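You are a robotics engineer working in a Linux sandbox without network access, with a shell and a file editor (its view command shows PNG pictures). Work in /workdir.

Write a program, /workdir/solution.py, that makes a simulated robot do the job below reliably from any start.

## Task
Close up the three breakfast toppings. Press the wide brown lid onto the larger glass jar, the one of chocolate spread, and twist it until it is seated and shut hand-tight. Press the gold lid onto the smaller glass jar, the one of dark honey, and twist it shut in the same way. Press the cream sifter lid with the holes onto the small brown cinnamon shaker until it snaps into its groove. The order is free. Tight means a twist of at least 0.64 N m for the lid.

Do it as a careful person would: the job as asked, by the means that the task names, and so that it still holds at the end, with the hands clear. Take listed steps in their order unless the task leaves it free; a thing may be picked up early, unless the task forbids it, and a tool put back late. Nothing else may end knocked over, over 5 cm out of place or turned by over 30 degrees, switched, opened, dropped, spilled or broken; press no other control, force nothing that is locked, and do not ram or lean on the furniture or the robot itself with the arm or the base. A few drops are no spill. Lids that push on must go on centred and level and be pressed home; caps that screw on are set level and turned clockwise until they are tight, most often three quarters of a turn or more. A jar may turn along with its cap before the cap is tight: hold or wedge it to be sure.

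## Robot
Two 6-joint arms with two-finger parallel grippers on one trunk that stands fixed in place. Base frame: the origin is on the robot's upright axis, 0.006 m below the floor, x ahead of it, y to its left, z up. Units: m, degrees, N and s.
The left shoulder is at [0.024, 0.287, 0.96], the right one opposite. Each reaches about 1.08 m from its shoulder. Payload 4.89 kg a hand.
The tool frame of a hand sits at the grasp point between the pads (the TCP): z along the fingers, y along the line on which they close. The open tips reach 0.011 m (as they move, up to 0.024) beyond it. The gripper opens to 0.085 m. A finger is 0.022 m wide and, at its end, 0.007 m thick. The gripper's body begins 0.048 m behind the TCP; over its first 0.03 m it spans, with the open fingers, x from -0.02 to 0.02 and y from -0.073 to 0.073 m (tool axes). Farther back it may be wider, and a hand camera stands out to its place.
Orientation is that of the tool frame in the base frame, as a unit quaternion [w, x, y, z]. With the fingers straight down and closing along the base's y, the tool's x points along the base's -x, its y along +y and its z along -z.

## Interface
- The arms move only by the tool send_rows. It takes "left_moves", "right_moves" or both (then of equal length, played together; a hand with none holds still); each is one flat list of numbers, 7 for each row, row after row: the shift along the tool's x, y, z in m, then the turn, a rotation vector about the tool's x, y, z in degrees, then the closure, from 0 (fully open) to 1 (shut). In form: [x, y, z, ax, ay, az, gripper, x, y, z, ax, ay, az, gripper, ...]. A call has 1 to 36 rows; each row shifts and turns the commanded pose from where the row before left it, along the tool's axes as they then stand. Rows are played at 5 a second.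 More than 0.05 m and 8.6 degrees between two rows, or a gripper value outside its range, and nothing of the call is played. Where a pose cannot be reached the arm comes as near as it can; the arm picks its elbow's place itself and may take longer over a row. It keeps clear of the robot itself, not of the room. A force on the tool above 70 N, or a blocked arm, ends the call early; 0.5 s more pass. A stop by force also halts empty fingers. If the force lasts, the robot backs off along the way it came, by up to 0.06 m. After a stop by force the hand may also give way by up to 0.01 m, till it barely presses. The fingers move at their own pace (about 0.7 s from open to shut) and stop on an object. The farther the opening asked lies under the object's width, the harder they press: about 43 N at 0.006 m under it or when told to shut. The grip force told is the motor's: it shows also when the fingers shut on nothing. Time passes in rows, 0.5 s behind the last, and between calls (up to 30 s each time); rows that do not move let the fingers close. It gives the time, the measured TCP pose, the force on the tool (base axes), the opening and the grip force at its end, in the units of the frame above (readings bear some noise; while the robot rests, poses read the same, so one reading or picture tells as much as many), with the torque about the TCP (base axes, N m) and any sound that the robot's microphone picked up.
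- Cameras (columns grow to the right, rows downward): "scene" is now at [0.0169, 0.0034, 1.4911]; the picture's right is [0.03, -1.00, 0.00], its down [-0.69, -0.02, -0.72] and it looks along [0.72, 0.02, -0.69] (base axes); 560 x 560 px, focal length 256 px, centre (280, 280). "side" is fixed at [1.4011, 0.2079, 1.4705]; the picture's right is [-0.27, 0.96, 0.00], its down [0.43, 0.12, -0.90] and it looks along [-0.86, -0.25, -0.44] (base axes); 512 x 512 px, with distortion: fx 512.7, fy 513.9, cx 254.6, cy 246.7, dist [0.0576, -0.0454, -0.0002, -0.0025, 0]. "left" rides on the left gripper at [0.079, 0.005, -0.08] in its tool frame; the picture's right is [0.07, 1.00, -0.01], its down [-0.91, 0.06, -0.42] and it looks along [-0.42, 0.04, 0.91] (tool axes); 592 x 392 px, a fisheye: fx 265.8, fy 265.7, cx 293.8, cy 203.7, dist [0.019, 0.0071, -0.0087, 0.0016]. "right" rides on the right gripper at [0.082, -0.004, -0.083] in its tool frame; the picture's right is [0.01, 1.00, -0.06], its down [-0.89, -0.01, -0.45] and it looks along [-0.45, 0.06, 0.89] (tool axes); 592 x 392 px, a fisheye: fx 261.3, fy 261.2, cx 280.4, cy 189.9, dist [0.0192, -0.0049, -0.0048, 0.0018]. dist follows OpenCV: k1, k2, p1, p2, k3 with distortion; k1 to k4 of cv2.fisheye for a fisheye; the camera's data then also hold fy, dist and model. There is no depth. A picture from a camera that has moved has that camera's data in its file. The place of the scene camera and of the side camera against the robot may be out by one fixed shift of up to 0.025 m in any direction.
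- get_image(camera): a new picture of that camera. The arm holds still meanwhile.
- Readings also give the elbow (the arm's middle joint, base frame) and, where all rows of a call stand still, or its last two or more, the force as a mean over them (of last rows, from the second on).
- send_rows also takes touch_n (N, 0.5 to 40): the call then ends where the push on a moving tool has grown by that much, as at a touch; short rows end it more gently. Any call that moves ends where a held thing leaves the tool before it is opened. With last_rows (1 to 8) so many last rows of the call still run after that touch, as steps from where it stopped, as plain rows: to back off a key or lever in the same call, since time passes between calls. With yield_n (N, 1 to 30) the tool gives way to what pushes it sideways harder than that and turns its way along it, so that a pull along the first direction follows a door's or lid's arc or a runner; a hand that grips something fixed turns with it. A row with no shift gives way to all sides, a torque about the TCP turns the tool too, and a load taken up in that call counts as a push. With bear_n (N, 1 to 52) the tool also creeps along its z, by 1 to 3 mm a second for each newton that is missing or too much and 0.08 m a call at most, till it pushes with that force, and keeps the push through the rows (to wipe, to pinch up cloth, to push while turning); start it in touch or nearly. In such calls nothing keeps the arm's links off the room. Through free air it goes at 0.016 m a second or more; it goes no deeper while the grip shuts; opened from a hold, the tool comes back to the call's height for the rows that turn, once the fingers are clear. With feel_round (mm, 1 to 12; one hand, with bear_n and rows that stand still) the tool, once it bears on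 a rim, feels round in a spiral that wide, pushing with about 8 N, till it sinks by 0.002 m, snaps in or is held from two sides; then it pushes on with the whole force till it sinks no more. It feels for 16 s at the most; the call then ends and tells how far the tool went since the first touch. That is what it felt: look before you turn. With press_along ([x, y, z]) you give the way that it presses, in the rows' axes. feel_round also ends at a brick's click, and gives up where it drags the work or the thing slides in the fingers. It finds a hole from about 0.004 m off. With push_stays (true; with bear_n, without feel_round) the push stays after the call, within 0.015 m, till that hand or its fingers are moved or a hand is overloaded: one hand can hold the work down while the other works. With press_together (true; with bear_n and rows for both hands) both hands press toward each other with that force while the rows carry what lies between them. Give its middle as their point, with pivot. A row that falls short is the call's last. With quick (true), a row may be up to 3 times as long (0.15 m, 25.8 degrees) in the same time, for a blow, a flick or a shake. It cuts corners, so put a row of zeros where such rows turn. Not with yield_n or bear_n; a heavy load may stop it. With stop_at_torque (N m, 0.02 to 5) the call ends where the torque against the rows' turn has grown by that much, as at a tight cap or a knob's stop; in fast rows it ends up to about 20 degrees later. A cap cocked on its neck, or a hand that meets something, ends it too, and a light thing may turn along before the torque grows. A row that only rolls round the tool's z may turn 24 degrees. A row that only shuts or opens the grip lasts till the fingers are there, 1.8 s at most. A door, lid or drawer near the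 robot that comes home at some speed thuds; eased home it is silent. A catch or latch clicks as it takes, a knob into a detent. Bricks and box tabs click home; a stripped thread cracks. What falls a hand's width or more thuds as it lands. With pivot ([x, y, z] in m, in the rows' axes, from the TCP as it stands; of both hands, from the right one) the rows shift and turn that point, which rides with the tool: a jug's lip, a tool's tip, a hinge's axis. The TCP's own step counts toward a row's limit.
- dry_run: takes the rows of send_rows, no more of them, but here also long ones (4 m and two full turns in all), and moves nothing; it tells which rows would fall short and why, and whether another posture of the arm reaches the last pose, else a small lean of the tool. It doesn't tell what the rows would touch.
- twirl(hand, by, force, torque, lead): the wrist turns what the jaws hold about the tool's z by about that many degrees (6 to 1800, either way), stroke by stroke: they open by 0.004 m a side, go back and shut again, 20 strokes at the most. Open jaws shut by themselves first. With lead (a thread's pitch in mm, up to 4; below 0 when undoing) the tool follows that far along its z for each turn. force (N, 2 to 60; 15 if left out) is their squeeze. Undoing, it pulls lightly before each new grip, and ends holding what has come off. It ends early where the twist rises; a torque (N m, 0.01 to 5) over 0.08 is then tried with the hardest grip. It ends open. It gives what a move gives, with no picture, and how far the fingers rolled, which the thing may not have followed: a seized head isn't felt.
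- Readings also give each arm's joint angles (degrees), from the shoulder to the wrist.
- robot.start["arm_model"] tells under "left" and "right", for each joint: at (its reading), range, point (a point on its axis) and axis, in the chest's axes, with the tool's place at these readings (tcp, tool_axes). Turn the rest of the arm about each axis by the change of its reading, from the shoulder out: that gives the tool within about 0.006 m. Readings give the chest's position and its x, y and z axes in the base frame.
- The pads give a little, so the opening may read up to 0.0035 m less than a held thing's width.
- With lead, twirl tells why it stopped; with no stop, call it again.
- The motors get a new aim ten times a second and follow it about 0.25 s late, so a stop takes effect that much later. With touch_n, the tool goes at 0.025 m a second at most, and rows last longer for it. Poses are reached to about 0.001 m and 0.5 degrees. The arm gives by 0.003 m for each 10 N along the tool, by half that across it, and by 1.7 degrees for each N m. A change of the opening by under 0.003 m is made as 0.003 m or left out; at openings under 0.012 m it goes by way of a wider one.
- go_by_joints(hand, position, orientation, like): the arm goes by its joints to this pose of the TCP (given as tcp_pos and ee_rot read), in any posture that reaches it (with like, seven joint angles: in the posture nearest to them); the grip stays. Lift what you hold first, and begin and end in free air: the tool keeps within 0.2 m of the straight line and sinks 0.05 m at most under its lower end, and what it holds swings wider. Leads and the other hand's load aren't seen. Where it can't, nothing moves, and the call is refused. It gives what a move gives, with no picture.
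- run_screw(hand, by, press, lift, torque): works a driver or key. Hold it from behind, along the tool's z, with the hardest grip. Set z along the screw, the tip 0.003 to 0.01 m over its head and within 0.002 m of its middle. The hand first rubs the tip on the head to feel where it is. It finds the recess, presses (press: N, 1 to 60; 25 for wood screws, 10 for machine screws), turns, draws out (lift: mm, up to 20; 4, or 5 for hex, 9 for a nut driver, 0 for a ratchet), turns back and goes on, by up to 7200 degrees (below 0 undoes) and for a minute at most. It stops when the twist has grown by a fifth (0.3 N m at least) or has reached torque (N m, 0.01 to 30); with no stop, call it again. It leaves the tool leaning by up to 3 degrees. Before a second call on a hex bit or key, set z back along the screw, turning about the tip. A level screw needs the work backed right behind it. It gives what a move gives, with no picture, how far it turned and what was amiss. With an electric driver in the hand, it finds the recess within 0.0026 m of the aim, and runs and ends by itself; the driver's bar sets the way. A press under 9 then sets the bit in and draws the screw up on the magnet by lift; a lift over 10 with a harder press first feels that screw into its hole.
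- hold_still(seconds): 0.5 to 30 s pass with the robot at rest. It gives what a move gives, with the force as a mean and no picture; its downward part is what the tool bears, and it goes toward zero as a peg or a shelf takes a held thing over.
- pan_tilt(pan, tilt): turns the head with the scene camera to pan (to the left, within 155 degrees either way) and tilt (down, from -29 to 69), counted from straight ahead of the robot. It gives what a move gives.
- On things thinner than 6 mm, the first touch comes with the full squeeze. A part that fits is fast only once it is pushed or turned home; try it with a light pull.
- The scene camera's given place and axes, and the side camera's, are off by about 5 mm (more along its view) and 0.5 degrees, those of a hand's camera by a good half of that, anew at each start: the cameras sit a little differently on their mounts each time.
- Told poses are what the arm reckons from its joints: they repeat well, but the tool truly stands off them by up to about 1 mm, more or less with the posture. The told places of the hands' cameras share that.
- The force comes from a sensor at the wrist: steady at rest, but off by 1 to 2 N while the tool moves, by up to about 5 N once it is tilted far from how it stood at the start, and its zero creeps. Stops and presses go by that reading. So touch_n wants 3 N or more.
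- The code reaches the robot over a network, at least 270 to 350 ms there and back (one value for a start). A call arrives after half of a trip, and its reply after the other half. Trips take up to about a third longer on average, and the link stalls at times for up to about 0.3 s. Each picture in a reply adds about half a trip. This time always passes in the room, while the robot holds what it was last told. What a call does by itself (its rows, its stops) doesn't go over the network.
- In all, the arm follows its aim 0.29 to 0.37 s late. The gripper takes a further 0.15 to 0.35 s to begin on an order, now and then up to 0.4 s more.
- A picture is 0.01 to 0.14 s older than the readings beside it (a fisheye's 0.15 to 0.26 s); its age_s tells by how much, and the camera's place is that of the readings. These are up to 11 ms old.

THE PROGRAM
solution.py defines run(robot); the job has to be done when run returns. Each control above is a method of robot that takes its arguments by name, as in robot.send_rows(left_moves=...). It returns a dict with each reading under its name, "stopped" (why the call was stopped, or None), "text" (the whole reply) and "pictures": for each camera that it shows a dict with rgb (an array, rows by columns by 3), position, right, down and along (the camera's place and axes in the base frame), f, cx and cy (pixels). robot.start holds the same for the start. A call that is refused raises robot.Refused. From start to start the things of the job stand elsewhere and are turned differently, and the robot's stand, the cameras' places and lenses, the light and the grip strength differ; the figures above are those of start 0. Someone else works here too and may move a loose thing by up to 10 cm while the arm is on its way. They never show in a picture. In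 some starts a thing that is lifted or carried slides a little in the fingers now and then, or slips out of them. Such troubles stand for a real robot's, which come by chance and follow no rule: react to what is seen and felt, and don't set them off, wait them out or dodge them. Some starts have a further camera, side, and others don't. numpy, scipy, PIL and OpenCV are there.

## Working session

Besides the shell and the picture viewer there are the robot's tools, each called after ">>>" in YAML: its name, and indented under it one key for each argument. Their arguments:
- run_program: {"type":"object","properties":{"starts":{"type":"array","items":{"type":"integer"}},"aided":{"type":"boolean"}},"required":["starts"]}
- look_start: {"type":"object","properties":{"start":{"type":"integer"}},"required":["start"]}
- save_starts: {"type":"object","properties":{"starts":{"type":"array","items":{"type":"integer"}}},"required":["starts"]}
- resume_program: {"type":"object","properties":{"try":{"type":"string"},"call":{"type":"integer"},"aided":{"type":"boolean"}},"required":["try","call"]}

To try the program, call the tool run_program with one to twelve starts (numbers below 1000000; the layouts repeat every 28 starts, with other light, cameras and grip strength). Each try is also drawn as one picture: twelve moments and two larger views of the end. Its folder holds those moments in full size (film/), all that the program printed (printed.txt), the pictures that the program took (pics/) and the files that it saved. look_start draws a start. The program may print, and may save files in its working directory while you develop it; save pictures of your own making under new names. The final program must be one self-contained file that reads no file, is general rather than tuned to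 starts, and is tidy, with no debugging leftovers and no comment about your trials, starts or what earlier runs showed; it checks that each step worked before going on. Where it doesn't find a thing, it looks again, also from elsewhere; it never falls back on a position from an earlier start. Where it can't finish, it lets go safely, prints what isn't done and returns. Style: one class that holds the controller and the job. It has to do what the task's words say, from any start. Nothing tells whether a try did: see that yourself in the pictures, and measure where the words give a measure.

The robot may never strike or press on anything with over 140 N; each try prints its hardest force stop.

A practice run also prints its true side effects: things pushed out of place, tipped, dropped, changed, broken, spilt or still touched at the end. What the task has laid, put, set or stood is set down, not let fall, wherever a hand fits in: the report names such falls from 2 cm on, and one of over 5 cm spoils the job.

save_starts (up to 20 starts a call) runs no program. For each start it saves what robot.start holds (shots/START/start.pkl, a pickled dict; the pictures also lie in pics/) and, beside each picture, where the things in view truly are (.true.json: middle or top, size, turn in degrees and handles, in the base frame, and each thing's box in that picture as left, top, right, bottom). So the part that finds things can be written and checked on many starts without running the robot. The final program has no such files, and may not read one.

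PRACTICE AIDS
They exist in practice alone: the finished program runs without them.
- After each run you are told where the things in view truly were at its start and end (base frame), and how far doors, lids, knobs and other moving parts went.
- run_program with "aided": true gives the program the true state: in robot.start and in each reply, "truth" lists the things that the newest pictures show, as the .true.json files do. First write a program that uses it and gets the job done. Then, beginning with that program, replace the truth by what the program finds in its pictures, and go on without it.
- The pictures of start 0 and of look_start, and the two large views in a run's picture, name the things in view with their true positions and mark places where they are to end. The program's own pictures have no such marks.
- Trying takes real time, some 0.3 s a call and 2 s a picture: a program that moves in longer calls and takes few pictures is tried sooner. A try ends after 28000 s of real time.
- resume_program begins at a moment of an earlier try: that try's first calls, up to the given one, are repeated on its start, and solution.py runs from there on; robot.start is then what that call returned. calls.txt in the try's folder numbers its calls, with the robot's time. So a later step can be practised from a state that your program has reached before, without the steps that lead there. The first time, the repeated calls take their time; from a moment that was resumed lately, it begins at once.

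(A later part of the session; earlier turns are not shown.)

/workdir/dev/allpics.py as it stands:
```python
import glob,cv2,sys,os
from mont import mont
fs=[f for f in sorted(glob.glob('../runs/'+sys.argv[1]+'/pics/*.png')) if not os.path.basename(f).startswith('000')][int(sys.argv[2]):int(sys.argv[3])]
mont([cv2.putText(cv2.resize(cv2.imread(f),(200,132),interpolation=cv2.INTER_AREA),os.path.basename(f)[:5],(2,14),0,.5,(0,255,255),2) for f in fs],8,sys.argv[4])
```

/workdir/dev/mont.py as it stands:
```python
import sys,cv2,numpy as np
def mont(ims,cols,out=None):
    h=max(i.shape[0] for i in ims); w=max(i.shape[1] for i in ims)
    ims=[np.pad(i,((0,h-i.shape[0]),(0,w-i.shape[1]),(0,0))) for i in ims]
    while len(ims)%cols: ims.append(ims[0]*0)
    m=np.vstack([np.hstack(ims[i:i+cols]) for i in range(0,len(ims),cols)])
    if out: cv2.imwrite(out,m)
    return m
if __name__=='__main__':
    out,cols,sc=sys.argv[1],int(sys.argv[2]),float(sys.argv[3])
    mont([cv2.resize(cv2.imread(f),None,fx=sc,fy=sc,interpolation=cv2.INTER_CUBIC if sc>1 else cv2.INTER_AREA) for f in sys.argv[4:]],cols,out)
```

>>> run_program:
  starts: [14018,28022,42023,56024,70013,84012,98011,112008,126020,140005,154027,168002]

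```text
start 14018: the program ran to its end; ended at 734 s after 312 calls; force stops 0; side effects: none; picture: runs/033_start14018/film.png
truly, at the start (base frame, m): cinnamon shaker middle [0.477, 0.122, 0.94], turned -114.0 degrees; choc spread jar middle [0.824, -0.179, 0.972], turned 138.0 degrees; honey jar middle [0.732, -0.316, 0.965], turned -10.0 degrees; lid middle [0.5, -0.298, 0.927], turned -6.0 degrees; lid middle [0.623, -0.421, 0.924], turned -11.0 degrees; spoon middle [0.557, -0.194, 0.925], turned 6.0 degrees; breakfast bowl middle [0.483, -0.043, 0.95], turned -52.0 degrees; sifter lid middle [0.585, 0.161, 0.924], turned -3.0 degrees
truly, at the end (base frame, m): cinnamon shaker middle [0.477, 0.121, 0.94], turned -113.0 degrees; choc spread jar middle [0.822, -0.176, 0.972], turned 138.0 degrees; honey jar middle [0.732, -0.315, 0.965], turned -10.0 degrees; glass measuring jug middle [0.553, 0.378, 0.964], turned 24.0 degrees; canister lid middle [0.776, 0.354, 1.051], turned 25.0 degrees; lid middle [0.732, -0.315, 1.009], turned 78.0 degrees; eggshell middle [0.684, 0.28, 0.938], turned -8.0 degrees; eggshell middle [0.631, 0.24, 0.93], turned -13.0 degrees; oats canister middle [0.776, 0.354, 0.976], turned 25.0 degrees; sifter lid middle [0.477, 0.121, 0.967], turned -3.0 degrees; spoon middle [0.557, -0.194, 0.925], turned 6.0 degrees; apple middle [0.783, -0.726, 0.951], turned -24.0 degrees; half-cup measure middle [0.691, 0.144, 0.933], turned -150.0 degrees; kitchen scale middle [0.46, -0.845, 0.926], turned -97.0 degrees
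truly, parts that move: top utensil unit drawer slides from 0 (shut) to 445 (open) mm: 0 at the start, 0 to 0 on the way, 0 at the end; pantry cupboard drawer slides from 0 (shut) to 445 (open) mm: 0 at the start, 0 to 0 on the way, 0 at the end

start 28022: the program ran to its end; ended at 703 s after 301 calls; force stops 0; side effects: none; picture: runs/033_start28022/film.png
truly, at the start (base frame, m): cinnamon shaker middle [0.51, 0.224, 0.933], turned -113.0 degrees; choc spread jar middle [0.77, -0.12, 0.965], turned -96.0 degrees; honey jar middle [0.795, 0.066, 0.958], turned -84.0 degrees; breakfast bowl middle [0.538, 0.037, 0.944], turned 8.0 degrees; sifter lid middle [0.569, 0.324, 0.918], turned -3.0 degrees; quarter-cup measure middle [0.653, 0.121, 0.922], turned 141.0 degrees; half-cup measure middle [0.669, 0.257, 0.926], turned -137.0 degrees; small plastic cup middle [0.719, 0.167, 0.928], turned 11.0 degrees; glass measuring jug middle [0.502, 0.43, 0.957], turned -43.0 degrees; eggshell middle [0.648, 0.363, 0.923], turned -3.0 degrees; eggshell middle [0.673, 0.396, 0.932], turned -5.0 degrees; lid middle [0.505, -0.198, 0.92], turned -1.0 degrees; spoon middle [0.537, -0.098, 0.918], turned 15.0 degrees; blue-rimmed ramekin middle [0.839, 0.285, 0.941], turned -4.0 degrees; canister lid middle [0.728, 0.549, 1.045], turned -15.0 degrees
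truly, at the end (base frame, m): cinnamon shaker middle [0.51, 0.224, 0.933], turned -113.0 degrees; choc spread jar middle [0.771, -0.122, 0.965], turned -92.0 degrees; honey jar middle [0.794, 0.065, 0.958], turned -98.0 degrees; glass measuring jug middle [0.502, 0.43, 0.957], turned -43.0 degrees; canister lid middle [0.728, 0.549, 1.045], turned -15.0 degrees; eggshell middle [0.673, 0.396, 0.932], turned -5.0 degrees; sifter lid middle [0.51, 0.224, 0.96], turned 9.0 degrees; eggshell middle [0.648, 0.363, 0.923], turned -3.0 degrees; kitchen scale middle [0.509, -0.739, 0.919], turned -93.0 degrees; half-cup measure middle [0.669, 0.257, 0.927], turned -137.0 degrees; oats canister middle [0.728, 0.549, 0.969], turned -15.0 degrees; apple middle [0.82, -0.572, 0.942], turned 17.0 degrees; kitchen scale tare button middle [0.42, -0.788, 0.929], slid to -0.0 (shut 0.0, open 0.002); small plastic cup middle [0.719, 0.167, 0.928], turned 11.0 degrees; blue-rimmed ramekin middle [0.839, 0.285, 0.941], turned -4.0 degrees; pot holder middle [0.766, -0.752, 0.913], its own corners [[0.855, -0.865, 0.914], [0.888, -0.68, 0.913], [0.683, -0.644, 0.914], [0.65, -0.828, 0.914]], 100% lying open
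truly, parts that move: kitchen scale tare button slides from 0 (shut) to 2 (open) mm: -0 at the start, -0 to -0 on the way, -0 at the end; pantry cupboard drawer slides from 0 (shut) to 445 (open) mm: 0 at the start, 0 to 0 on the way, 0 at the end; top utensil unit drawer slides from 0 (shut) to 445 (open) mm: 0 at the start, 0 to 0 on the way, 0 at the end

start 42023: the program ran to its end; ended at 841 s after 333 calls; force stops 0; side effects: none; picture: runs/033_start42023/film.png
truly, at the start (base frame, m): cinnamon shaker middle [0.537, 0.225, 0.94], turned -56.0 degrees; choc spread jar middle [0.797, -0.117, 0.972], turned 85.0 degrees; honey jar middle [0.946, 0.183, 0.965], turned -19.0 degrees; lid middle [0.661, -0.222, 0.927], turned 5.0 degrees; sifter lid middle [0.533, 0.374, 0.925], turned 4.0 degrees; breakfast bowl middle [0.553, 0.094, 0.951], turned 33.0 degrees; eggshell middle [0.624, 0.4, 0.93], turned 43.0 degrees; half-cup measure middle [0.673, 0.299, 0.933], turned -155.0 degrees; glass measuring jug middle [0.565, 0.489, 0.964], turned 54.0 degrees; lid middle [0.755, -0.231, 0.924], turned 5.0 degrees; spoon middle [0.672, -0.032, 0.925], turned 43.0 degrees; eggshell middle [0.683, 0.442, 0.938], turned 3.0 degrees; quarter-cup measure middle [0.718, 0.141, 0.929], turned 129.0 degrees; small plastic cup middle [0.779, 0.238, 0.935], turned -3.0 degrees; canister lid middle [0.718, 0.556, 1.052], turned -36.0 degrees; oats canister middle [0.718, 0.556, 0.976], turned -36.0 degrees
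truly, at the end (base frame, m): cinnamon shaker middle [0.538, 0.224, 0.94], turned -56.0 degrees; choc spread jar middle [0.797, -0.118, 0.972], turned 95.0 degrees; honey jar middle [0.947, 0.181, 0.965], turned -14.0 degrees; glass measuring jug middle [0.565, 0.489, 0.964], turned 54.0 degrees; canister lid middle [0.718, 0.556, 1.052], turned -36.0 degrees; eggshell middle [0.624, 0.4, 0.93], turned 43.0 degrees; sifter lid middle [0.538, 0.224, 0.967], turned 3.0 degrees; eggshell middle [0.683, 0.442, 0.938], turned 3.0 degrees; half-cup measure middle [0.673, 0.299, 0.933], turned -155.0 degrees; oats canister middle [0.718, 0.556, 0.976], turned -36.0 degrees; kitchen scale middle [0.686, -0.704, 0.926], turned -85.0 degrees; kitchen scale tare button middle [0.605, -0.766, 0.936], slid to -0.0 (shut 0.0, open 0.002); small plastic cup middle [0.779, 0.238, 0.935], turned -3.0 degrees; breakfast bowl middle [0.553, 0.094, 0.951], turned 33.0 degrees; blue-rimmed ramekin middle [0.86, 0.362, 0.948], turned 59.0 degrees; quarter-cup measure middle [0.718, 0.141, 0.929], turned 129.0 degrees
truly, parts that move: kitchen scale tare button slides from 0 (shut) to 2 (open) mm: -0 at the start, -0 to -0 on the way, -0 at the end; pantry cupboard drawer slides from 0 (shut) to 445 (open) mm: 0 at the start, 0 to 0 on the way, 0 at the end; top utensil unit drawer slides from 0 (shut) to 445 (open) mm: 0 at the start, 0 to 0 on the way, 0 at the end

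start 56024: the program ran to its end; ended at 813 s after 324 calls; force stops 0; side effects: none; picture: runs/033_start56024/film.png
truly, at the start (base frame, m): cinnamon shaker middle [0.507, 0.218, 0.937], turned 18.0 degrees; choc spread jar middle [0.791, -0.104, 0.969], turned -19.0 degrees; honey jar middle [0.92, 0.169, 0.962], turned 63.0 degrees; breakfast bowl middle [0.552, 0.084, 0.948], turned 7.0 degrees; quarter-cup measure middle [0.636, 0.192, 0.926], turned 177.0 degrees; half-cup measure middle [0.622, 0.302, 0.93], turned -151.0 degrees; sifter lid middle [0.476, 0.365, 0.922], turned 3.0 degrees; eggshell middle [0.606, 0.405, 0.927], turned 26.0 degrees; small plastic cup middle [0.733, 0.256, 0.932], turned 22.0 degrees; glass measuring jug middle [0.473, 0.487, 0.961], turned 63.0 degrees; lid middle [0.676, -0.147, 0.924], turned 9.0 degrees; blue-rimmed ramekin middle [0.767, 0.382, 0.945], turned 66.0 degrees; spoon middle [0.639, -0.049, 0.922], turned 53.0 degrees; eggshell middle [0.645, 0.514, 0.935], turned -41.0 degrees
truly, at the end (base frame, m): cinnamon shaker middle [0.506, 0.218, 0.937], turned 18.0 degrees; choc spread jar middle [0.793, -0.104, 0.969], turned -20.0 degrees; honey jar middle [0.921, 0.167, 0.962], turned 61.0 degrees; glass measuring jug middle [0.473, 0.487, 0.961], turned 63.0 degrees; eggshell middle [0.606, 0.405, 0.927], turned 26.0 degrees; half-cup measure middle [0.622, 0.302, 0.93], turned -151.0 degrees; sifter lid middle [0.506, 0.218, 0.964], turned 2.0 degrees; eggshell middle [0.645, 0.514, 0.935], turned -41.0 degrees; canister lid middle [0.758, 0.571, 1.049], turned 11.0 degrees; kitchen scale middle [0.678, -0.693, 0.923], turned -84.0 degrees; kitchen scale tare button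 middle [0.598, -0.757, 0.933], slid to -0.0 (shut 0.0, open 0.002); blue-rimmed ramekin middle [0.767, 0.382, 0.945], turned 66.0 degrees; small plastic cup middle [0.733, 0.256, 0.932], turned 22.0 degrees; quarter-cup measure middle [0.636, 0.192, 0.926], turned 177.0 degrees; oats canister middle [0.758, 0.571, 0.973], turned 11.0 degrees; breakfast bowl middle [0.552, 0.084, 0.948], turned 7.0 degrees
truly, parts that move: kitchen scale tare button slides from 0 (shut) to 2 (open) mm: -0 at the start, -0 to -0 on the way, -0 at the end; pantry cupboard drawer slides from 0 (shut) to 445 (open) mm: 0 at the start, 0 to 0 on the way, 0 at the end; top utensil unit drawer slides from 0 (shut) to 445 (open) mm: 0 at the start, 0 to 0 on the way, 0 at the end

start 70013: the program ran to its end; ended at 776 s after 315 calls; force stops 0; side effects: none; picture: runs/033_start70013/film.png
truly, at the start (base frame, m): cinnamon shaker middle [0.512, 0.194, 0.937], turned 170.0 degrees; choc spread jar middle [0.843, -0.101, 0.969], turned 118.0 degrees; honey jar middle [0.886, 0.12, 0.962], turned -20.0 degrees; sifter lid middle [0.501, 0.34, 0.922], turned 3.0 degrees; eggshell middle [0.613, 0.351, 0.928], turned -25.0 degrees; breakfast bowl middle [0.519, 0.047, 0.948], turned 5.0 degrees; glass measuring jug middle [0.564, 0.488, 0.961], turned -10.0 degrees; spoon middle [0.554, -0.125, 0.922], turned -28.0 degrees; half-cup measure middle [0.692, 0.288, 0.93], turned -131.0 degrees; quarter-cup measure middle [0.675, 0.134, 0.926], turned 146.0 degrees; eggshell middle [0.681, 0.436, 0.936], turned 29.0 degrees; small plastic cup middle [0.751, 0.166, 0.932], turned 27.0 degrees; lid middle [0.657, -0.273, 0.924], turned 2.0 degrees; canister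 lid middle [0.697, 0.559, 1.049], turned 44.0 degrees; blue-rimmed ramekin middle [0.833, 0.233, 0.945], turned 40.0 degrees; oats canister middle [0.697, 0.559, 0.973], turned 44.0 degrees
truly, at the end (base frame, m): cinnamon shaker middle [0.512, 0.194, 0.937], turned 170.0 degrees; choc spread jar middle [0.846, -0.099, 0.969], turned 118.0 degrees; honey jar middle [0.884, 0.117, 0.962], turned -16.0 degrees; glass measuring jug middle [0.564, 0.488, 0.961], turned -10.0 degrees; canister lid middle [0.697, 0.559, 1.049], turned 44.0 degrees; eggshell middle [0.613, 0.351, 0.928], turned -25.0 degrees; eggshell middle [0.681, 0.436, 0.936], turned 29.0 degrees; sifter lid middle [0.512, 0.194, 0.964], turned 3.0 degrees; oats canister middle [0.697, 0.559, 0.973], turned 44.0 degrees; half-cup measure middle [0.692, 0.288, 0.93], turned -131.0 degrees; kitchen scale middle [0.615, -0.736, 0.923], turned -88.0 degrees; kitchen scale tare button middle [0.531, -0.794, 0.933], slid to -0.0 (shut 0.0, open 0.002); small plastic cup middle [0.751, 0.166, 0.932], turned 27.0 degrees; quarter-cup measure middle [0.675, 0.134, 0.926], turned 146.0 degrees; blue-rimmed ramekin middle [0.833, 0.233, 0.945], turned 40.0 degrees; spoon middle [0.554, -0.125, 0.922], turned -28.0 degrees
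truly, parts that move: kitchen scale tare button slides from 0 (shut) to 2 (open) mm: -0 at the start, -0 to -0 on the way, -0 at the end; pantry cupboard drawer slides from 0 (shut) to 445 (open) mm: 0 at the start, 0 to 0 on the way, 0 at the end; top utensil unit drawer slides from 0 (shut) to 445 (open) mm: 0 at the start, 0 to 0 on the way, 0 at the end

start 84012: the program ran to its end; ended at 702 s after 300 calls; force stops 0; side effects: none; picture: runs/033_start84012/film.png
truly, at the start (base frame, m): cinnamon shaker middle [0.477, 0.273, 0.937], turned 34.0 degrees; choc spread jar middle [0.858, -0.111, 0.969], turned 145.0 degrees; honey jar middle [0.867, 0.12, 0.962], turned -83.0 degrees; breakfast bowl middle [0.539, 0.123, 0.947], turned 36.0 degrees; sifter lid middle [0.481, 0.383, 0.921], turned -2.0 degrees; half-cup measure middle [0.641, 0.3, 0.93], turned -144.0 degrees; quarter-cup measure middle [0.662, 0.17, 0.925], turned 139.0 degrees; eggshell middle [0.61, 0.425, 0.927], turned 0.0 degrees; small plastic cup middle [0.734, 0.22, 0.932], turned 36.0 degrees; glass measuring jug middle [0.474, 0.517, 0.961], turned 21.0 degrees; eggshell middle [0.657, 0.46, 0.936], turned 1.0 degrees; lid middle [0.568, -0.191, 0.924], turned 6.0 degrees; blue-rimmed ramekin middle [0.805, 0.32, 0.945], turned -14.0 degrees; spoon middle [0.612, -0.038, 0.922], turned 43.0 degrees
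truly, at the end (base frame, m): cinnamon shaker middle [0.477, 0.273, 0.937], turned 35.0 degrees; choc spread jar middle [0.858, -0.115, 0.969], turned 138.0 degrees; honey jar middle [0.868, 0.117, 0.962], turned -96.0 degrees; sifter lid middle [0.477, 0.273, 0.963], turned 0.0 degrees; glass measuring jug middle [0.474, 0.517, 0.961], turned 21.0 degrees; eggshell middle [0.61, 0.425, 0.927], turned 0.0 degrees; eggshell middle [0.657, 0.46, 0.936], turned 1.0 degrees; kitchen scale middle [0.625, -0.686, 0.923], turned -87.0 degrees; half-cup measure middle [0.641, 0.3, 0.93], turned -144.0 degrees; kitchen scale tare button middle [0.542, -0.745, 0.933], slid to -0.0 (shut 0.0, open 0.002); canister lid middle [0.761, 0.59, 1.048], turned 6.0 degrees; oats canister middle [0.761, 0.59, 0.973], turned 6.0 degrees; small plastic cup middle [0.734, 0.22, 0.932], turned 36.0 degrees; blue-rimmed ramekin middle [0.805, 0.32, 0.945], turned -14.0 degrees; breakfast bowl middle [0.539, 0.123, 0.947], turned 36.0 degrees; quarter-cup measure middle [0.662, 0.17, 0.925], turned 139.0 degrees
truly, parts that move: kitchen scale tare button slides from 0 (shut) to 2 (open) mm: -0 at the start, -0 to -0 on the way, -0 at the end; pantry cupboard drawer slides from 0 (shut) to 445 (open) mm: 0 at the start, 0 to 0 on the way, 0 at the end; top utensil unit drawer slides from 0 (shut) to 445 (open) mm: 0 at the start, 0 to 0 on the way, 0 at the end

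start 98011: the program ran to its end; ended at 782 s after 329 calls; force stops 0; side effects: none; picture: runs/033_start98011/film.png
truly, at the start (base frame, m): cinnamon shaker middle [0.427, 0.257, 0.925], turned -12.0 degrees; choc spread jar middle [0.853, 0.052, 0.957], turned -172.0 degrees; honey jar middle [0.801, -0.054, 0.95], turned -103.0 degrees; sifter lid middle [0.482, 0.36, 0.91], turned 6.0 degrees; breakfast bowl middle [0.494, 0.11, 0.936], turned 25.0 degrees; small plastic cup middle [0.657, 0.255, 0.92], turned 7.0 degrees; half-cup measure middle [0.62, 0.347, 0.918], turned -138.0 degrees; lid middle [0.66, -0.195, 0.912], turned 11.0 degrees; eggshell middle [0.548, 0.44, 0.915], turned 41.0 degrees; quarter-cup measure middle [0.676, 0.2, 0.914], turned -165.0 degrees; spoon middle [0.574, -0.064, 0.91], turned -23.0 degrees; glass measuring jug middle [0.452, 0.519, 0.949], turned -25.0 degrees; eggshell middle [0.595, 0.479, 0.924], turned 5.0 degrees; lid middle [0.775, -0.179, 0.909], turned 5.0 degrees; canister lid middle [0.656, 0.588, 1.037], turned 47.0 degrees; blue-rimmed ramekin middle [0.782, 0.41, 0.933], turned 37.0 degrees
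truly, at the end (base frame, m): cinnamon shaker middle [0.427, 0.256, 0.925], turned -12.0 degrees; choc spread jar middle [0.846, 0.054, 0.957], turned -175.0 degrees; honey jar middle [0.804, -0.053, 0.95], turned -105.0 degrees; canister lid middle [0.656, 0.588, 1.037], turned 47.0 degrees; eggshell middle [0.548, 0.44, 0.915], turned 41.0 degrees; eggshell middle [0.595, 0.479, 0.924], turned 5.0 degrees; glass measuring jug middle [0.452, 0.519, 0.949], turned -25.0 degrees; half-cup measure middle [0.62, 0.347, 0.918], turned -138.0 degrees; kitchen scale middle [0.641, -0.666, 0.911], turned -83.0 degrees; sifter lid middle [0.427, 0.256, 0.952], turned 6.0 degrees; kitchen scale tare button middle [0.562, -0.731, 0.921], slid to -0.0 (shut 0.0, open 0.002); oats canister middle [0.656, 0.588, 0.961], turned 47.0 degrees; small plastic cup middle [0.657, 0.255, 0.92], turned 7.0 degrees; blue-rimmed ramekin middle [0.782, 0.41, 0.933], turned 37.0 degrees; quarter-cup measure middle [0.676, 0.2, 0.914], turned -165.0 degrees; breakfast bowl middle [0.494, 0.11, 0.936], turned 25.0 degrees
truly, parts that move: kitchen scale tare button slides from 0 (shut) to 2 (open) mm: -0 at the start, -0 to -0 on the way, -0 at the end; pantry cupboard drawer slides from 0 (shut) to 445 (open) mm: 0 at the start, 0 to 0 on the way, 0 at the end; top utensil unit drawer slides from 0 (shut) to 445 (open) mm: 0 at the start, 0 to 0 on the way, 0 at the end

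start 112008: the program ran to its end; ended at 826 s after 350 calls; force stops 0; side effects: none; picture: runs/033_start112008/film.png
truly, at the start (base frame, m): cinnamon shaker middle [0.44, 0.248, 0.932], turned -76.0 degrees; choc spread jar middle [0.8, -0.035, 0.964], turned 104.0 degrees; honey jar middle [0.755, 0.085, 0.957], turned 102.0 degrees; lid middle [0.519, -0.149, 0.919], turned 6.0 degrees; spoon middle [0.528, -0.028, 0.917], turned 37.0 degrees; breakfast bowl middle [0.473, 0.112, 0.942], turned 25.0 degrees; sifter lid middle [0.413, 0.369, 0.916], turned 10.0 degrees; glass measuring jug middle [0.385, 0.478, 0.956], turned 9.0 degrees; half-cup measure middle [0.552, 0.311, 0.925], turned -130.0 degrees; eggshell middle [0.54, 0.441, 0.922], turned -24.0 degrees; small plastic cup middle [0.665, 0.262, 0.927], turned 30.0 degrees
truly, at the end (base frame, m): cinnamon shaker middle [0.44, 0.249, 0.932], turned -76.0 degrees; choc spread jar middle [0.801, -0.033, 0.964], turned 103.0 degrees; honey jar middle [0.755, 0.085, 0.957], turned 90.0 degrees; canister lid middle [0.611, 0.608, 1.043], turned 32.0 degrees; half-cup measure middle [0.552, 0.311, 0.925], turned -130.0 degrees; eggshell middle [0.54, 0.441, 0.922], turned -24.0 degrees; kitchen scale middle [0.619, -0.657, 0.918], turned -83.0 degrees; eggshell middle [0.575, 0.489, 0.929], turned 5.0 degrees; glass measuring jug middle [0.385, 0.478, 0.956], turned 9.0 degrees; sifter lid middle [0.44, 0.249, 0.958], turned 10.0 degrees; kitchen scale tare button middle [0.541, -0.722, 0.928], slid to -0.0 (shut 0.0, open 0.002); oats canister middle [0.611, 0.608, 0.968], turned 32.0 degrees; small plastic cup middle [0.665, 0.262, 0.927], turned 30.0 degrees;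 blue-rimmed ramekin middle [0.773, 0.388, 0.94], turned 6.0 degrees; quarter-cup measure middle [0.64, 0.178, 0.92], turned 138.0 degrees; breakfast bowl middle [0.473, 0.112, 0.942], turned 25.0 degrees
truly, parts that move: kitchen scale tare button slides from 0 (shut) to 2 (open) mm: -0 at the start, -0 to -0 on the way, -0 at the end; pantry cupboard drawer slides from 0 (shut) to 445 (open) mm: 0 at the start, 0 to 0 on the way, 0 at the end; top utensil unit drawer slides from 0 (shut) to 445 (open) mm: 0 at the start, 0 to 0 on the way, 0 at the end
Setback: the chocolate-spread jar is no longer where it was.
Setback: the chocolate-spread jar is no longer where it was.
Setback: the chocolate-spread jar is no longer where it was.

start 126020: the program ran to its end; ended at 658 s after 282 calls; force stops 0; side effects: none; picture: runs/033_start126020/film.png
truly, at the start (base frame, m): cinnamon shaker middle [0.469, 0.302, 0.938], turned 7.0 degrees; choc spread jar middle [0.755, -0.063, 0.97], turned 115.0 degrees; honey jar middle [0.773, 0.07, 0.963], turned -25.0 degrees; lid middle [0.551, -0.128, 0.925], turned 5.0 degrees; breakfast bowl middle [0.468, 0.129, 0.949], turned 0.0 degrees; sifter lid middle [0.519, 0.377, 0.923], turned 5.0 degrees; half-cup measure middle [0.623, 0.335, 0.931], turned -138.0 degrees; quarter-cup measure middle [0.653, 0.169, 0.927], turned 116.0 degrees; spoon middle [0.591, 0.003, 0.923], turned 26.0 degrees; small plastic cup middle [0.701, 0.273, 0.933], turned 48.0 degrees; eggshell middle [0.589, 0.422, 0.928], turned -8.0 degrees; glass measuring jug middle [0.44, 0.478, 0.962], turned 9.0 degrees; eggshell middle [0.602, 0.479, 0.936], turned 6.0 degrees; lid middle [0.734, -0.169, 0.922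], turned 11.0 degrees; blue-rimmed ramekin middle [0.754, 0.405, 0.946], turned 28.0 degrees; canister lid middle [0.634, 0.604, 1.05], turned 29.0 degrees
truly, at the end (base frame, m): cinnamon shaker middle [0.469, 0.301, 0.938], turned 7.0 degrees; choc spread jar middle [0.756, -0.063, 0.97], turned 120.0 degrees; honey jar middle [0.774, 0.067, 0.963], turned -30.0 degrees; sifter lid middle [0.469, 0.301, 0.965], turned 5.0 degrees; canister lid middle [0.634, 0.604, 1.05], turned 29.0 degrees; glass measuring jug middle [0.44, 0.478, 0.962], turned 9.0 degrees; eggshell middle [0.589, 0.422, 0.928], turned -8.0 degrees; eggshell middle [0.602, 0.479, 0.936], turned 6.0 degrees; half-cup measure middle [0.623, 0.335, 0.932], turned -138.0 degrees; kitchen scale middle [0.646, -0.666, 0.924], turned -83.0 degrees; kitchen scale tare button middle [0.568, -0.731, 0.934], slid to -0.0 (shut 0.0, open 0.002); oats canister middle [0.634, 0.604, 0.974], turned 29.0 degrees; small plastic cup middle [0.701, 0.273, 0.933], turned 48.0 degrees; blue-rimmed ramekin middle [0.754, 0.405, 0.946], turned 28.0 degrees; breakfast bowl middle [0.468, 0.129, 0.949], turned 0.0 degrees; quarter-cup measure middle [0.653, 0.169, 0.927], turned 116.0 degrees
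truly, parts that move: kitchen scale tare button slides from 0 (shut) to 2 (open) mm: -0 at the start, -0 to -0 on the way, -0 at the end; pantry cupboard drawer slides from 0 (shut) to 445 (open) mm: 0 at the start, 0 to 0 on the way, 0 at the end; top utensil unit drawer slides from 0 (shut) to 445 (open) mm: 0 at the start, 0 to 0 on the way, 0 at the end

start 140005: the program ran to its end; ended at 621 s after 258 calls; force stops 0; side effects: none; picture: runs/033_start140005/film.png
truly, at the start (base frame, m): cinnamon shaker middle [0.522, 0.203, 0.937], turned 110.0 degrees; choc spread jar middle [0.735, -0.177, 0.969], turned -87.0 degrees; honey jar middle [0.879, -0.248, 0.962], turned -169.0 degrees; breakfast bowl middle [0.535, 0.027, 0.947], turned -32.0 degrees; lid middle [0.561, -0.283, 0.924], turned -1.0 degrees; sifter lid middle [0.53, 0.319, 0.921], turned -10.0 degrees; quarter-cup measure middle [0.652, 0.085, 0.925], turned 130.0 degrees; spoon middle [0.58, -0.089, 0.922], turned 8.0 degrees; eggshell middle [0.671, 0.321, 0.927], turned -52.0 degrees; small plastic cup middle [0.746, 0.123, 0.932], turned -7.0 degrees; half-cup measure middle [0.711, 0.221, 0.93], turned -150.0 degrees; lid middle [0.703, -0.322, 0.921], turned -6.0 degrees; glass measuring jug middle [0.593, 0.453, 0.961], turned 49.0 degrees
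truly, at the end (base frame, m): cinnamon shaker middle [0.522, 0.203, 0.937], turned 110.0 degrees; choc spread jar middle [0.734, -0.179, 0.969], turned -90.0 degrees; honey jar middle [0.878, -0.25, 0.962], turned -169.0 degrees; glass measuring jug middle [0.593, 0.453, 0.961], turned 49.0 degrees; kitchen scale tare button middle [0.419, -0.656, 0.933], slid to -0.0 (shut 0.0, open 0.002); kitchen scale middle [0.515, -0.691, 0.923], turned -143.0 degrees; sifter lid middle [0.522, 0.203, 0.963], turned -9.0 degrees; eggshell middle [0.671, 0.321, 0.927], turned -52.0 degrees; eggshell middle [0.716, 0.367, 0.934], turned -7.0 degrees; apple middle [0.767, -0.584, 0.947], turned -21.0 degrees; canister lid middle [0.819, 0.501, 1.048], turned -6.0 degrees; half-cup measure middle [0.711, 0.221, 0.93], turned -150.0 degrees; oats canister middle [0.819, 0.501, 0.973], turned -6.0 degrees; lid middle [0.734, -0.179, 1.017], turned 86.0 degrees; small plastic cup middle [0.746, 0.123, 0.932], turned -7.0 degrees; pot holder middle [0.766, -0.784, 0.917], its own corners [[0.85, -0.901, 0.917], [0.89, -0.717, 0.916], [0.687, -0.673, 0.917], [0.647, -0.856, 0.918]], 100% lying open
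truly, parts that move: kitchen scale tare button slides from 0 (shut) to 2 (open) mm: -0 at the start, -0 to -0 on the way, -0 at the end; pantry cupboard drawer slides from 0 (shut) to 445 (open) mm: 0 at the start, 0 to 0 on the way, 0 at the end; top utensil unit drawer slides from 0 (shut) to 445 (open) mm: 0 at the start, 0 to 0 on the way, 0 at the end

start 154027: the program ran to its end; ended at 782 s after 325 calls; force stops 0; side effects: none; picture: runs/033_start154027/film.png
truly, at the start (base frame, m): cinnamon shaker middle [0.531, 0.202, 0.934], turned -2.0 degrees; choc spread jar middle [0.724, -0.126, 0.966], turned 86.0 degrees; honey jar middle [0.886, 0.014, 0.959], turned -133.0 degrees; sifter lid middle [0.565, 0.307, 0.918], turned -8.0 degrees; half-cup measure middle [0.683, 0.223, 0.927], turned -171.0 degrees; breakfast bowl middle [0.525, -0.018, 0.944], turned 32.0 degrees; quarter-cup measure middle [0.707, 0.048, 0.922], turned 103.0 degrees; eggshell middle [0.733, 0.324, 0.924], turned 8.0 degrees; eggshell middle [0.713, 0.359, 0.931], turned -5.0 degrees; glass measuring jug middle [0.635, 0.44, 0.958], turned 40.0 degrees; small plastic cup middle [0.773, 0.094, 0.929], turned 19.0 degrees; spoon middle [0.584, -0.122, 0.919], turned 36.0 degrees; blue-rimmed ramekin middle [0.856, 0.208, 0.942], turned -35.0 degrees; canister lid middle [0.783, 0.478, 1.045], turned 49.0 degrees; oats canister middle [0.783, 0.478, 0.97], turned 49.0 degrees
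truly, at the end (base frame, m): cinnamon shaker middle [0.531, 0.202, 0.934], turned -2.0 degrees; choc spread jar middle [0.726, -0.121, 0.966], turned 89.0 degrees; honey jar middle [0.886, 0.016, 0.959], turned -132.0 degrees; glass measuring jug middle [0.635, 0.44, 0.958], turned 40.0 degrees; canister lid middle [0.783, 0.478, 1.045], turned 49.0 degrees; sifter lid middle [0.531, 0.202, 0.96], turned -7.0 degrees; eggshell middle [0.713, 0.359, 0.931], turned -5.0 degrees; eggshell middle [0.733, 0.324, 0.924], turned 8.0 degrees; oats canister middle [0.783, 0.478, 0.97], turned 49.0 degrees; kitchen scale middle [0.547, -0.775, 0.92], turned -94.0 degrees; half-cup measure middle [0.683, 0.223, 0.927], turned -171.0 degrees; kitchen scale tare button middle [0.457, -0.824, 0.93], slid to -0.0 (shut 0.0, open 0.002); apple middle [0.858, -0.61, 0.942], turned 16.0 degrees
truly, parts that move: kitchen scale tare button slides from 0 (shut) to 2 (open) mm: -0 at the start, -0 to -0 on the way, -0 at the end; top utensil unit drawer slides from 0 (shut) to 445 (open) mm: 0 at the start, 0 to 0 on the way, 0 at the end; pantry cupboard drawer slides from 0 (shut) to 445 (open) mm: 0 at the start, 0 to 0 on the way, 0 at the end

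start 168002: the program ran to its end; ended at 630 s after 267 calls; force stops 0; side effects: none; picture: runs/033_start168002/film.png
truly, at the start (base frame, m): cinnamon shaker middle [0.475, 0.25, 0.933], turned 22.0 degrees; choc spread jar middle [0.742, -0.114, 0.965], turned -59.0 degrees; honey jar middle [0.851, -0.046, 0.958], turned -9.0 degrees; lid middle [0.633, -0.25, 0.92], turned 2.0 degrees; spoon middle [0.583, -0.085, 0.918], turned -1.0 degrees; breakfast bowl middle [0.521, 0.058, 0.943], turned 33.0 degrees; lid middle [0.781, -0.204, 0.917], turned 4.0 degrees; sifter lid middle [0.575, 0.321, 0.917], turned 1.0 degrees; glass measuring jug middle [0.48, 0.477, 0.957], turned -47.0 degrees; half-cup measure middle [0.663, 0.303, 0.926], turned -114.0 degrees; quarter-cup measure middle [0.692, 0.143, 0.921], turned 135.0 degrees; eggshell middle [0.613, 0.398, 0.923], turned -30.0 degrees
truly, at the end (base frame, m): cinnamon shaker middle [0.475, 0.249, 0.933], turned 22.0 degrees; choc spread jar middle [0.741, -0.114, 0.965], turned -60.0 degrees; honey jar middle [0.852, -0.048, 0.958], turned -9.0 degrees; glass measuring jug middle [0.48, 0.477, 0.957], turned -47.0 degrees; canister lid middle [0.727, 0.535, 1.044], turned -18.0 degrees; eggshell middle [0.613, 0.398, 0.923], turned -30.0 degrees; eggshell middle [0.654, 0.433, 0.932], turned 3.0 degrees; sifter lid middle [0.475, 0.249, 0.959], turned 1.0 degrees; half-cup measure middle [0.663, 0.303, 0.926], turned -114.0 degrees; kitchen scale middle [0.644, -0.713, 0.919], turned -86.0 degrees; oats canister middle [0.727, 0.535, 0.969], turned -18.0 degrees; kitchen scale tare button middle [0.562, -0.774, 0.929], slid to -0.0 (shut 0.0, open 0.002); blue-rimmed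 ramekin middle [0.803, 0.279, 0.941], turned 70.0 degrees; small plastic cup middle [0.758, 0.194, 0.928], turned -36.0 degrees; quarter-cup measure middle [0.692, 0.143, 0.921], turned 135.0 degrees; breakfast bowl middle [0.521, 0.058, 0.943], turned 33.0 degrees
truly, parts that move: kitchen scale tare button slides from 0 (shut) to 2 (open) mm: -0 at the start, -0 to -0 on the way, -0 at the end; pantry cupboard drawer slides from 0 (shut) to 445 (open) mm: 0 at the start, 0 to 0 on the way, 0 at the end; top utensil unit drawer slides from 0 (shut) to 445 (open) mm: 0 at the start, 0 to 0 on the way, 0 at the end
```

```bash
cd /workdir/dev; ls ../runs/033_start112008/film; head -5 ../runs/033_start112008/calls.txt; ls ../runs/033_start112008/pics/*.png | wc -l; python allpics.py 033_start112008 16 88 /tmp/a.png; for d in ../runs/033_*; do echo $d $(grep -c . $d/calls.txt) $(grep -ci "left the tool" $d/calls.txt); done
```

```text
00_0s.png
01_26s.png
02_67s.png
03_99s.png
04_127s.png
05_198s.png
06_250s.png
07_354s.png
08_437s.png
09_551s.png
10_765s.png
11_826s.png
1 2.0 s send_rows
2 2.3 s get_image
3 4.4 s send_rows
4 4.7 s get_image
5 6.8 s send_rows
87
../runs/033_start112008 350 0
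../runs/033_start126020 282 0
../runs/033_start140005 258 0
../runs/033_start14018 312 0
../runs/033_start154027 325 0
../runs/033_start168002 267 0
../runs/033_start28022 301 0
../runs/033_start42023 333 0
../runs/033_start56024 324 0
../runs/033_start70013 315 0
../runs/033_start84012 300 0
../runs/033_start98011 329 0
```

View /tmp/a.png

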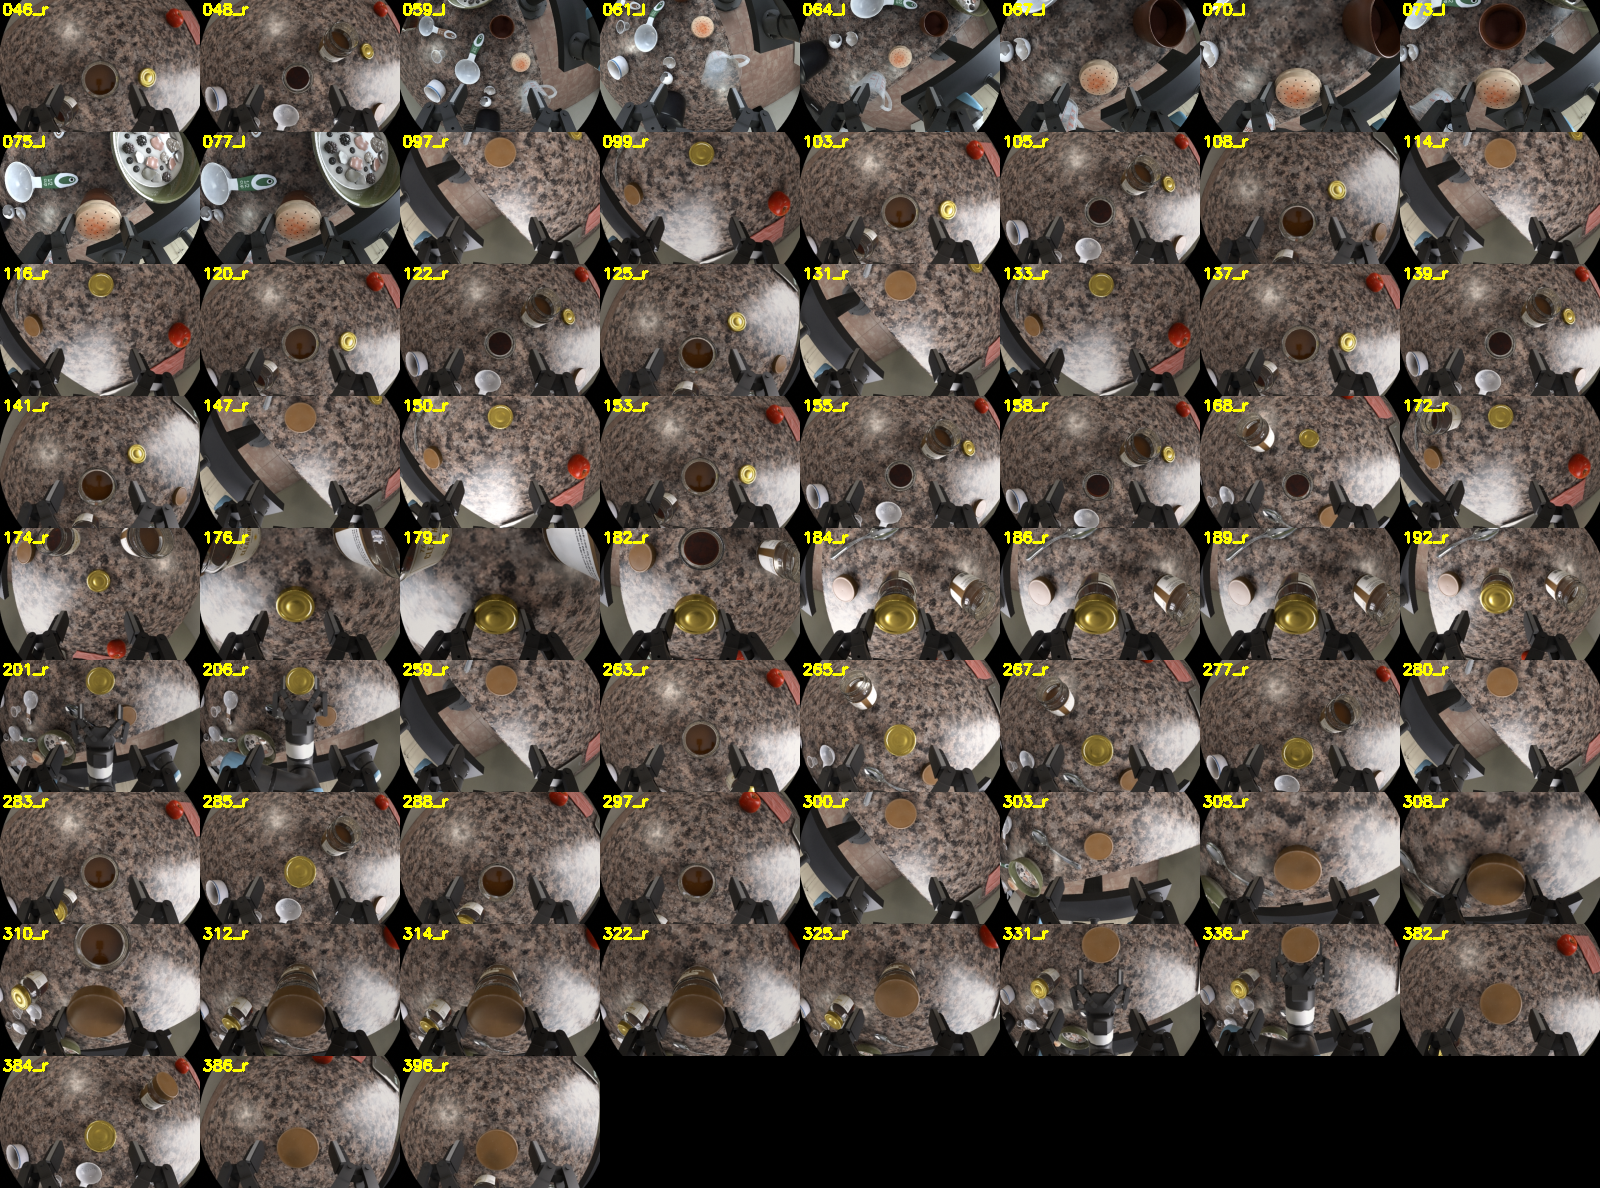

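```bash
cd /workdir/dev && cat p3_find.py && cat ../runs/033_start112008/pics/108_right.json && grep -n "def make_view" -A22 p1_cam.py
```

```text
from p2_map import *  # dev


# ---------------------------------------------------------------- finding the round things

def looks(circles, tints, glass=False, edge=0.35):
    """How a round thing looks from above.

    The circles (radius, height) make its outline. The first bounds the coloured disc; in glass,
    the others narrow the sight of it. A tint is brightness, redness and yellowness, as logarithms
    against the counter, with spreads. The outline lies where the tint has faded to `edge`.
    """
    return SimpleNamespace(circles=np.array(circles), tints=np.array(tints, np.float32), glass=glass, edge=edge)


def job_things():
    """The vessels, each with its lid, in nominal sizes.

    width is what the fingers find, grip the TCP's height over the foot (top_grip for a jar that
    is carried), overlap how far a shut lid reaches under the rim, and base the foot's height.
    """
    def thing(name, radius, height, width, **more):
        return SimpleNamespace(name=name, radius=radius, height=height, width=width,
                               place=None, base=0.0, tried=[], **more)

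    def vessel(*sizes, **more):
        return thing(*sizes, home=None, heading=None, lid_on=False, turn=0.0, shut=False, **more)

    sifter = thing("sifter lid", 0.033, 0.015, 0.0645, grip=0.0178, overlap=0.0045, looks=looks(
        [(0.0295, 0.0142), (0.0333, 0.0015)], [((0.6, 0.16, 0.08), (0.25, 0.11, 0.1))]))
    brown = thing("brown lid", 0.037, 0.02, 0.073, grip=0.02, overlap=0.016, looks=looks(
        [(0.0362, 0.019), (0.0367, 0.0)], [((-0.03, 0.23, 0.19), (0.22, 0.06, 0.1))]))
    gold = thing("gold lid", 0.03, 0.014, 0.0595, grip=0.0225, overlap=0.01, looks=looks(
        [(0.0293, 0.013), (0.0298, 0.0)], [((0.0, 0.11, 0.56), (0.35, 0.08, 0.16))]))
    shaker = vessel("cinnamon shaker", 0.0315, 0.0465, 0.062, lid=sifter, looks=looks(
        [(0.028, 0.046)], [((-1.2, 0.4, 0.23), (0.35, 0.14, 0.2))], edge=0.75))
    chocolate = vessel("chocolate-spread jar", 0.039, 0.11, 0.0775, lid=brown, grip=0.054, top_grip=0.087, looks=looks(
        [(0.0345, 0.06), (0.0295, 0.095), (0.0295, 0.11)],
        [((-1.1, 0.5, 0.45), (0.25, 0.08, 0.15)), ((-0.65, 0.32, 0.18), (0.22, 0.13, 0.2)),
         ((-0.42, 0.12, 0.02), (0.22, 0.07, 0.07))], glass=True))
    honey = vessel("honey jar", 0.035, 0.096, 0.0695, lid=gold, grip=0.047, top_grip=0.066, looks=looks(
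        [(0.031, 0.045), (0.0232, 0.083), (0.0232, 0.096)],
        [((-1.1, 0.34, -0.05), (0.25, 0.16, 0.08)), ((-0.62, 0.07, -0.05), (0.22, 0.06, 0.06))], glass=True))
    return shaker, chocolate, honey


COUNTER_SPREAD = np.array([0.3, 0.04, 0.07], np.float32)
AROUND = toward(np.arange(0.0, 360.0, 3.0))


def add_tint(view, level):
    """Gives a view the tint of each of its pixels."""
    shade = np.log(view.rgb + 10.0)
    tint = np.stack([shade.mean(2), shade[..., 0] - shade[..., 1], shade[..., 1] - shade[..., 2]], -1)
    grid = level_grid(np.arange(0.46, 1.0, 0.005), np.arange(-0.55, 0.5, 0.005), level)
    pixels = project(view, grid)
    distance = np.where(sample(view.seen, pixels) > 0.99, np.linalg.norm(grid - view.position, axis=-1), np.inf)
    view.tint = tint - np.median(sample(tint, pixels)[distance <= 2 * distance.min()], axis=0)


def likeness(model, tint):
    """How well tints fit a thing, from 0 to 1."""
    misses = [(((tint - np.float32(mean)) / np.float32(spread)) ** 2).sum(-1) for mean, spread in model.tints]
    return np.exp(-0.25 * np.min(misses, axis=0))


def candidates(model, views, level, allowed):
    """The likeliest places of a thing, best first; `allowed` weighs the cells of the map."""
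    radius, height = model.circles[0]
    grid = level_grid(MAP_X, MAP_Y, level + height)
    inner, outer = ring_kernel(0.0, 0.9 * radius), ring_kernel(1.25 * radius, 1.7 * radius)
    total, weight = 0.0, 0.15
    for view in views:
        pixels = project(view, grid)
        seen = sample(view.seen, pixels)
        like = sample(blur(likeness(model, view.tint), 1.5), pixels) * seen
        steep = (view.position[2] - grid[..., 2]) / np.linalg.norm(grid - view.position, axis=-1)
        total += steep ** 4 * cv2.filter2D(like, -1, inner - 0.7 * outer)
        weight += steep ** 4 * cv2.filter2D(seen, -1, inner)
    score = total / weight * allowed
    places = []
    while score.max() > 0.1 and len(places) < 3:
        places.append(MAP_PLACES[np.unravel_index(score.argmax(), score.shape)].astype(float))
        score[np.linalg.norm(MAP_PLACES - places[-1], axis=-1) < 0.05] = 0.0
    return places


def outline(model, foot, eye, grow):
    """Points of an upright thing's outline as seen from a place, one for each direction around it."""
    radii, heights = model.circles.T
    spread = (radii - (AROUND @ (eye - foot))[:, None]) / (eye[2] - foot[2] - heights)
    which = spread.argmin(1) if model.glass else spread.argmax(1)
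    return foot + AROUND * (radii[which, None] + grow) + heights[which, None] * UP


def edges_near(model, view, points, width):
    """The nearest strong edge on the line through each point: its offset and its strength."""
    offsets = np.arange(-0.012, 0.01201, 0.0002)
    pixels = project(view, points[:, None] + offsets[:, None] * AROUND[:, None])
    tint = sample(view.tint, pixels) / COUNTER_SPREAD
    own = np.median(tint[:, 20:45], axis=(0, 1))
    share = ndimage.gaussian_filter1d(tint @ own / (own @ own + 1e-6), 0.8, 0, mode="wrap")
    strength = np.maximum(-ndimage.gaussian_filter1d(np.tanh((share - model.edge) / 0.3), 2.5, 1, order=1), 0.0)
    strength *= sample(view.seen, pixels) > 0.99
    rows = np.arange(len(points))
    peaks = strength * (strength == ndimage.maximum_filter1d(strength, 3, axis=1))
    best = 1 + (np.sqrt(peaks) * np.exp(-0.5 * (offsets / width) ** 2))[:, 1:-1].argmax(1)
    fine = np.clip(peak_offset(*(strength[rows, best + i] for i in (-1, 0, 1))), -0.5, 0.5)
    return offsets[best] + 0.0002 * fine, strength[rows, best]


def fit_outline(model, view, foot):
    """Fits the place and size of an upright thing's outline, starting from a place of its foot.

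    In the result, grow is the change of the radius and support the share that lies on an edge.
    """
    def posed(values):
        return foot + np.r_[0.02 * values[:2], 0.0], view.position, 0.001 * values[2]

    def misses(values):
        return ((outline(model, *posed(values)) - view.position) * normals).sum(1)

    def cost(values):
        errors = misses(values) / (0.3 * width)
        return np.concatenate([weights * np.sign(errors) * np.sqrt(np.log1p(errors ** 2)), values])

    values = np.zeros(3)
    for width in (0.006, 0.004, 0.002, 0.0012, 0.001):
        points = outline(model, *posed(values))
        offsets, strength = edges_near(model, view, points, width)
        normals = np.cross(points + offsets[:, None] * AROUND - view.position, np.cross(UP, AROUND))
        normals /= (normals * AROUND).sum(1, keepdims=True)
        weights = np.clip(strength / 0.08, 0.0, 1.0)
        values = least_squares(cost, values, method="lm").x
    place, _, grow = posed(values)
    fit = SimpleNamespace(foot=place, grow=grow, support=np.mean(weights * (np.abs(misses(values)) < 0.0007)))
    fit.edges, fit.weights = points + offsets[:, None] * AROUND, weights  # dbg
    return fit


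def picture_slide(before, after, border):
    """By how many pixels the upper and the lower half of a patch have moved down between two views."""
    def grain(view):
        shade = blur(np.log(view.rgb.mean(2) + 10.0), 1.0)
        down, right = np.gradient(shade)
        slope = right + 1j * down
        return slope ** 2 / (np.abs(slope) ** 2 + 0.02 ** 2)

    inside = cv2.fillConvexPoly(np.zeros_like(before.seen), border.round().astype(np.int32), 1.0) * before.seen
    first, second = grain(before) * inside, grain(after)
    shifts = np.arange(-32, 33)
    fits = np.array([(first.conj() * np.roll(second, -shift, 0)).real.sum(1) for shift in shifts])
    near = np.abs(shifts - shifts[fits.sum(1).argmax()]) <= 14
    halves = np.split(fits[near], [int(border[:, 1].mean())], axis=1)
    return [shifts[near][half.sum(1).argmax()] for half in halves]
{"position": [0.8092, -0.0553, 1.1825], "right": [-0.8144, -0.5795, 0.0325], "down": [-0.5775, 0.8032, -0.1462], "along": [0.0586, -0.1379, -0.9887], "f": 288.2, "cx": 305.1, "cy": 194.3, "fy": 288.0, "dist": [-0.0137, -0.0163, -0.0017, 0.0017], "model": "fisheye", "age_s": 0.225}139:def make_view(camera, picture, tcp, tool, gap):
140-    """A hand camera's picture with its data and the hand's pose and opening."""
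141-    view = SimpleNamespace(
142-        camera=camera, rgb=np.asarray(picture["rgb"], np.float32), tcp=tcp, tool=tool, gap=gap,
143-        told_position=np.array(picture["position"], float),
144-        told_axes=np.column_stack([picture["right"], picture["down"], picture["along"]]),
145-        focal=np.array([picture["f"], picture.get("fy", picture["f"])], float),
146-        centre=np.array([picture["cx"], picture["cy"]], float),
147-        dist=[float(k) for k in picture["dist"]])
148-    correct_view(view, np.zeros(6))
149-    return view
150-
151-
152-def corrected_pose(view, mount):
153-    """The camera's place and axes with the shift and turn of its mount applied."""
154-    return view.told_position + view.told_axes @ mount[:3], view.told_axes @ turned(mount[3:])
155-
156-
157-def correct_view(view, mount):
158-    """Applies a mount's correction and masks the pixels that don't show the room."""
159-    view.position, view.axes = corrected_pose(view, mount)
160-    rows, columns = np.indices(view.rgb.shape[:2])
161-    seen = (np.hypot(columns - view.centre[0], rows - view.centre[1]) <= 1.09 * view.focal[0]).astype(np.uint8)
```

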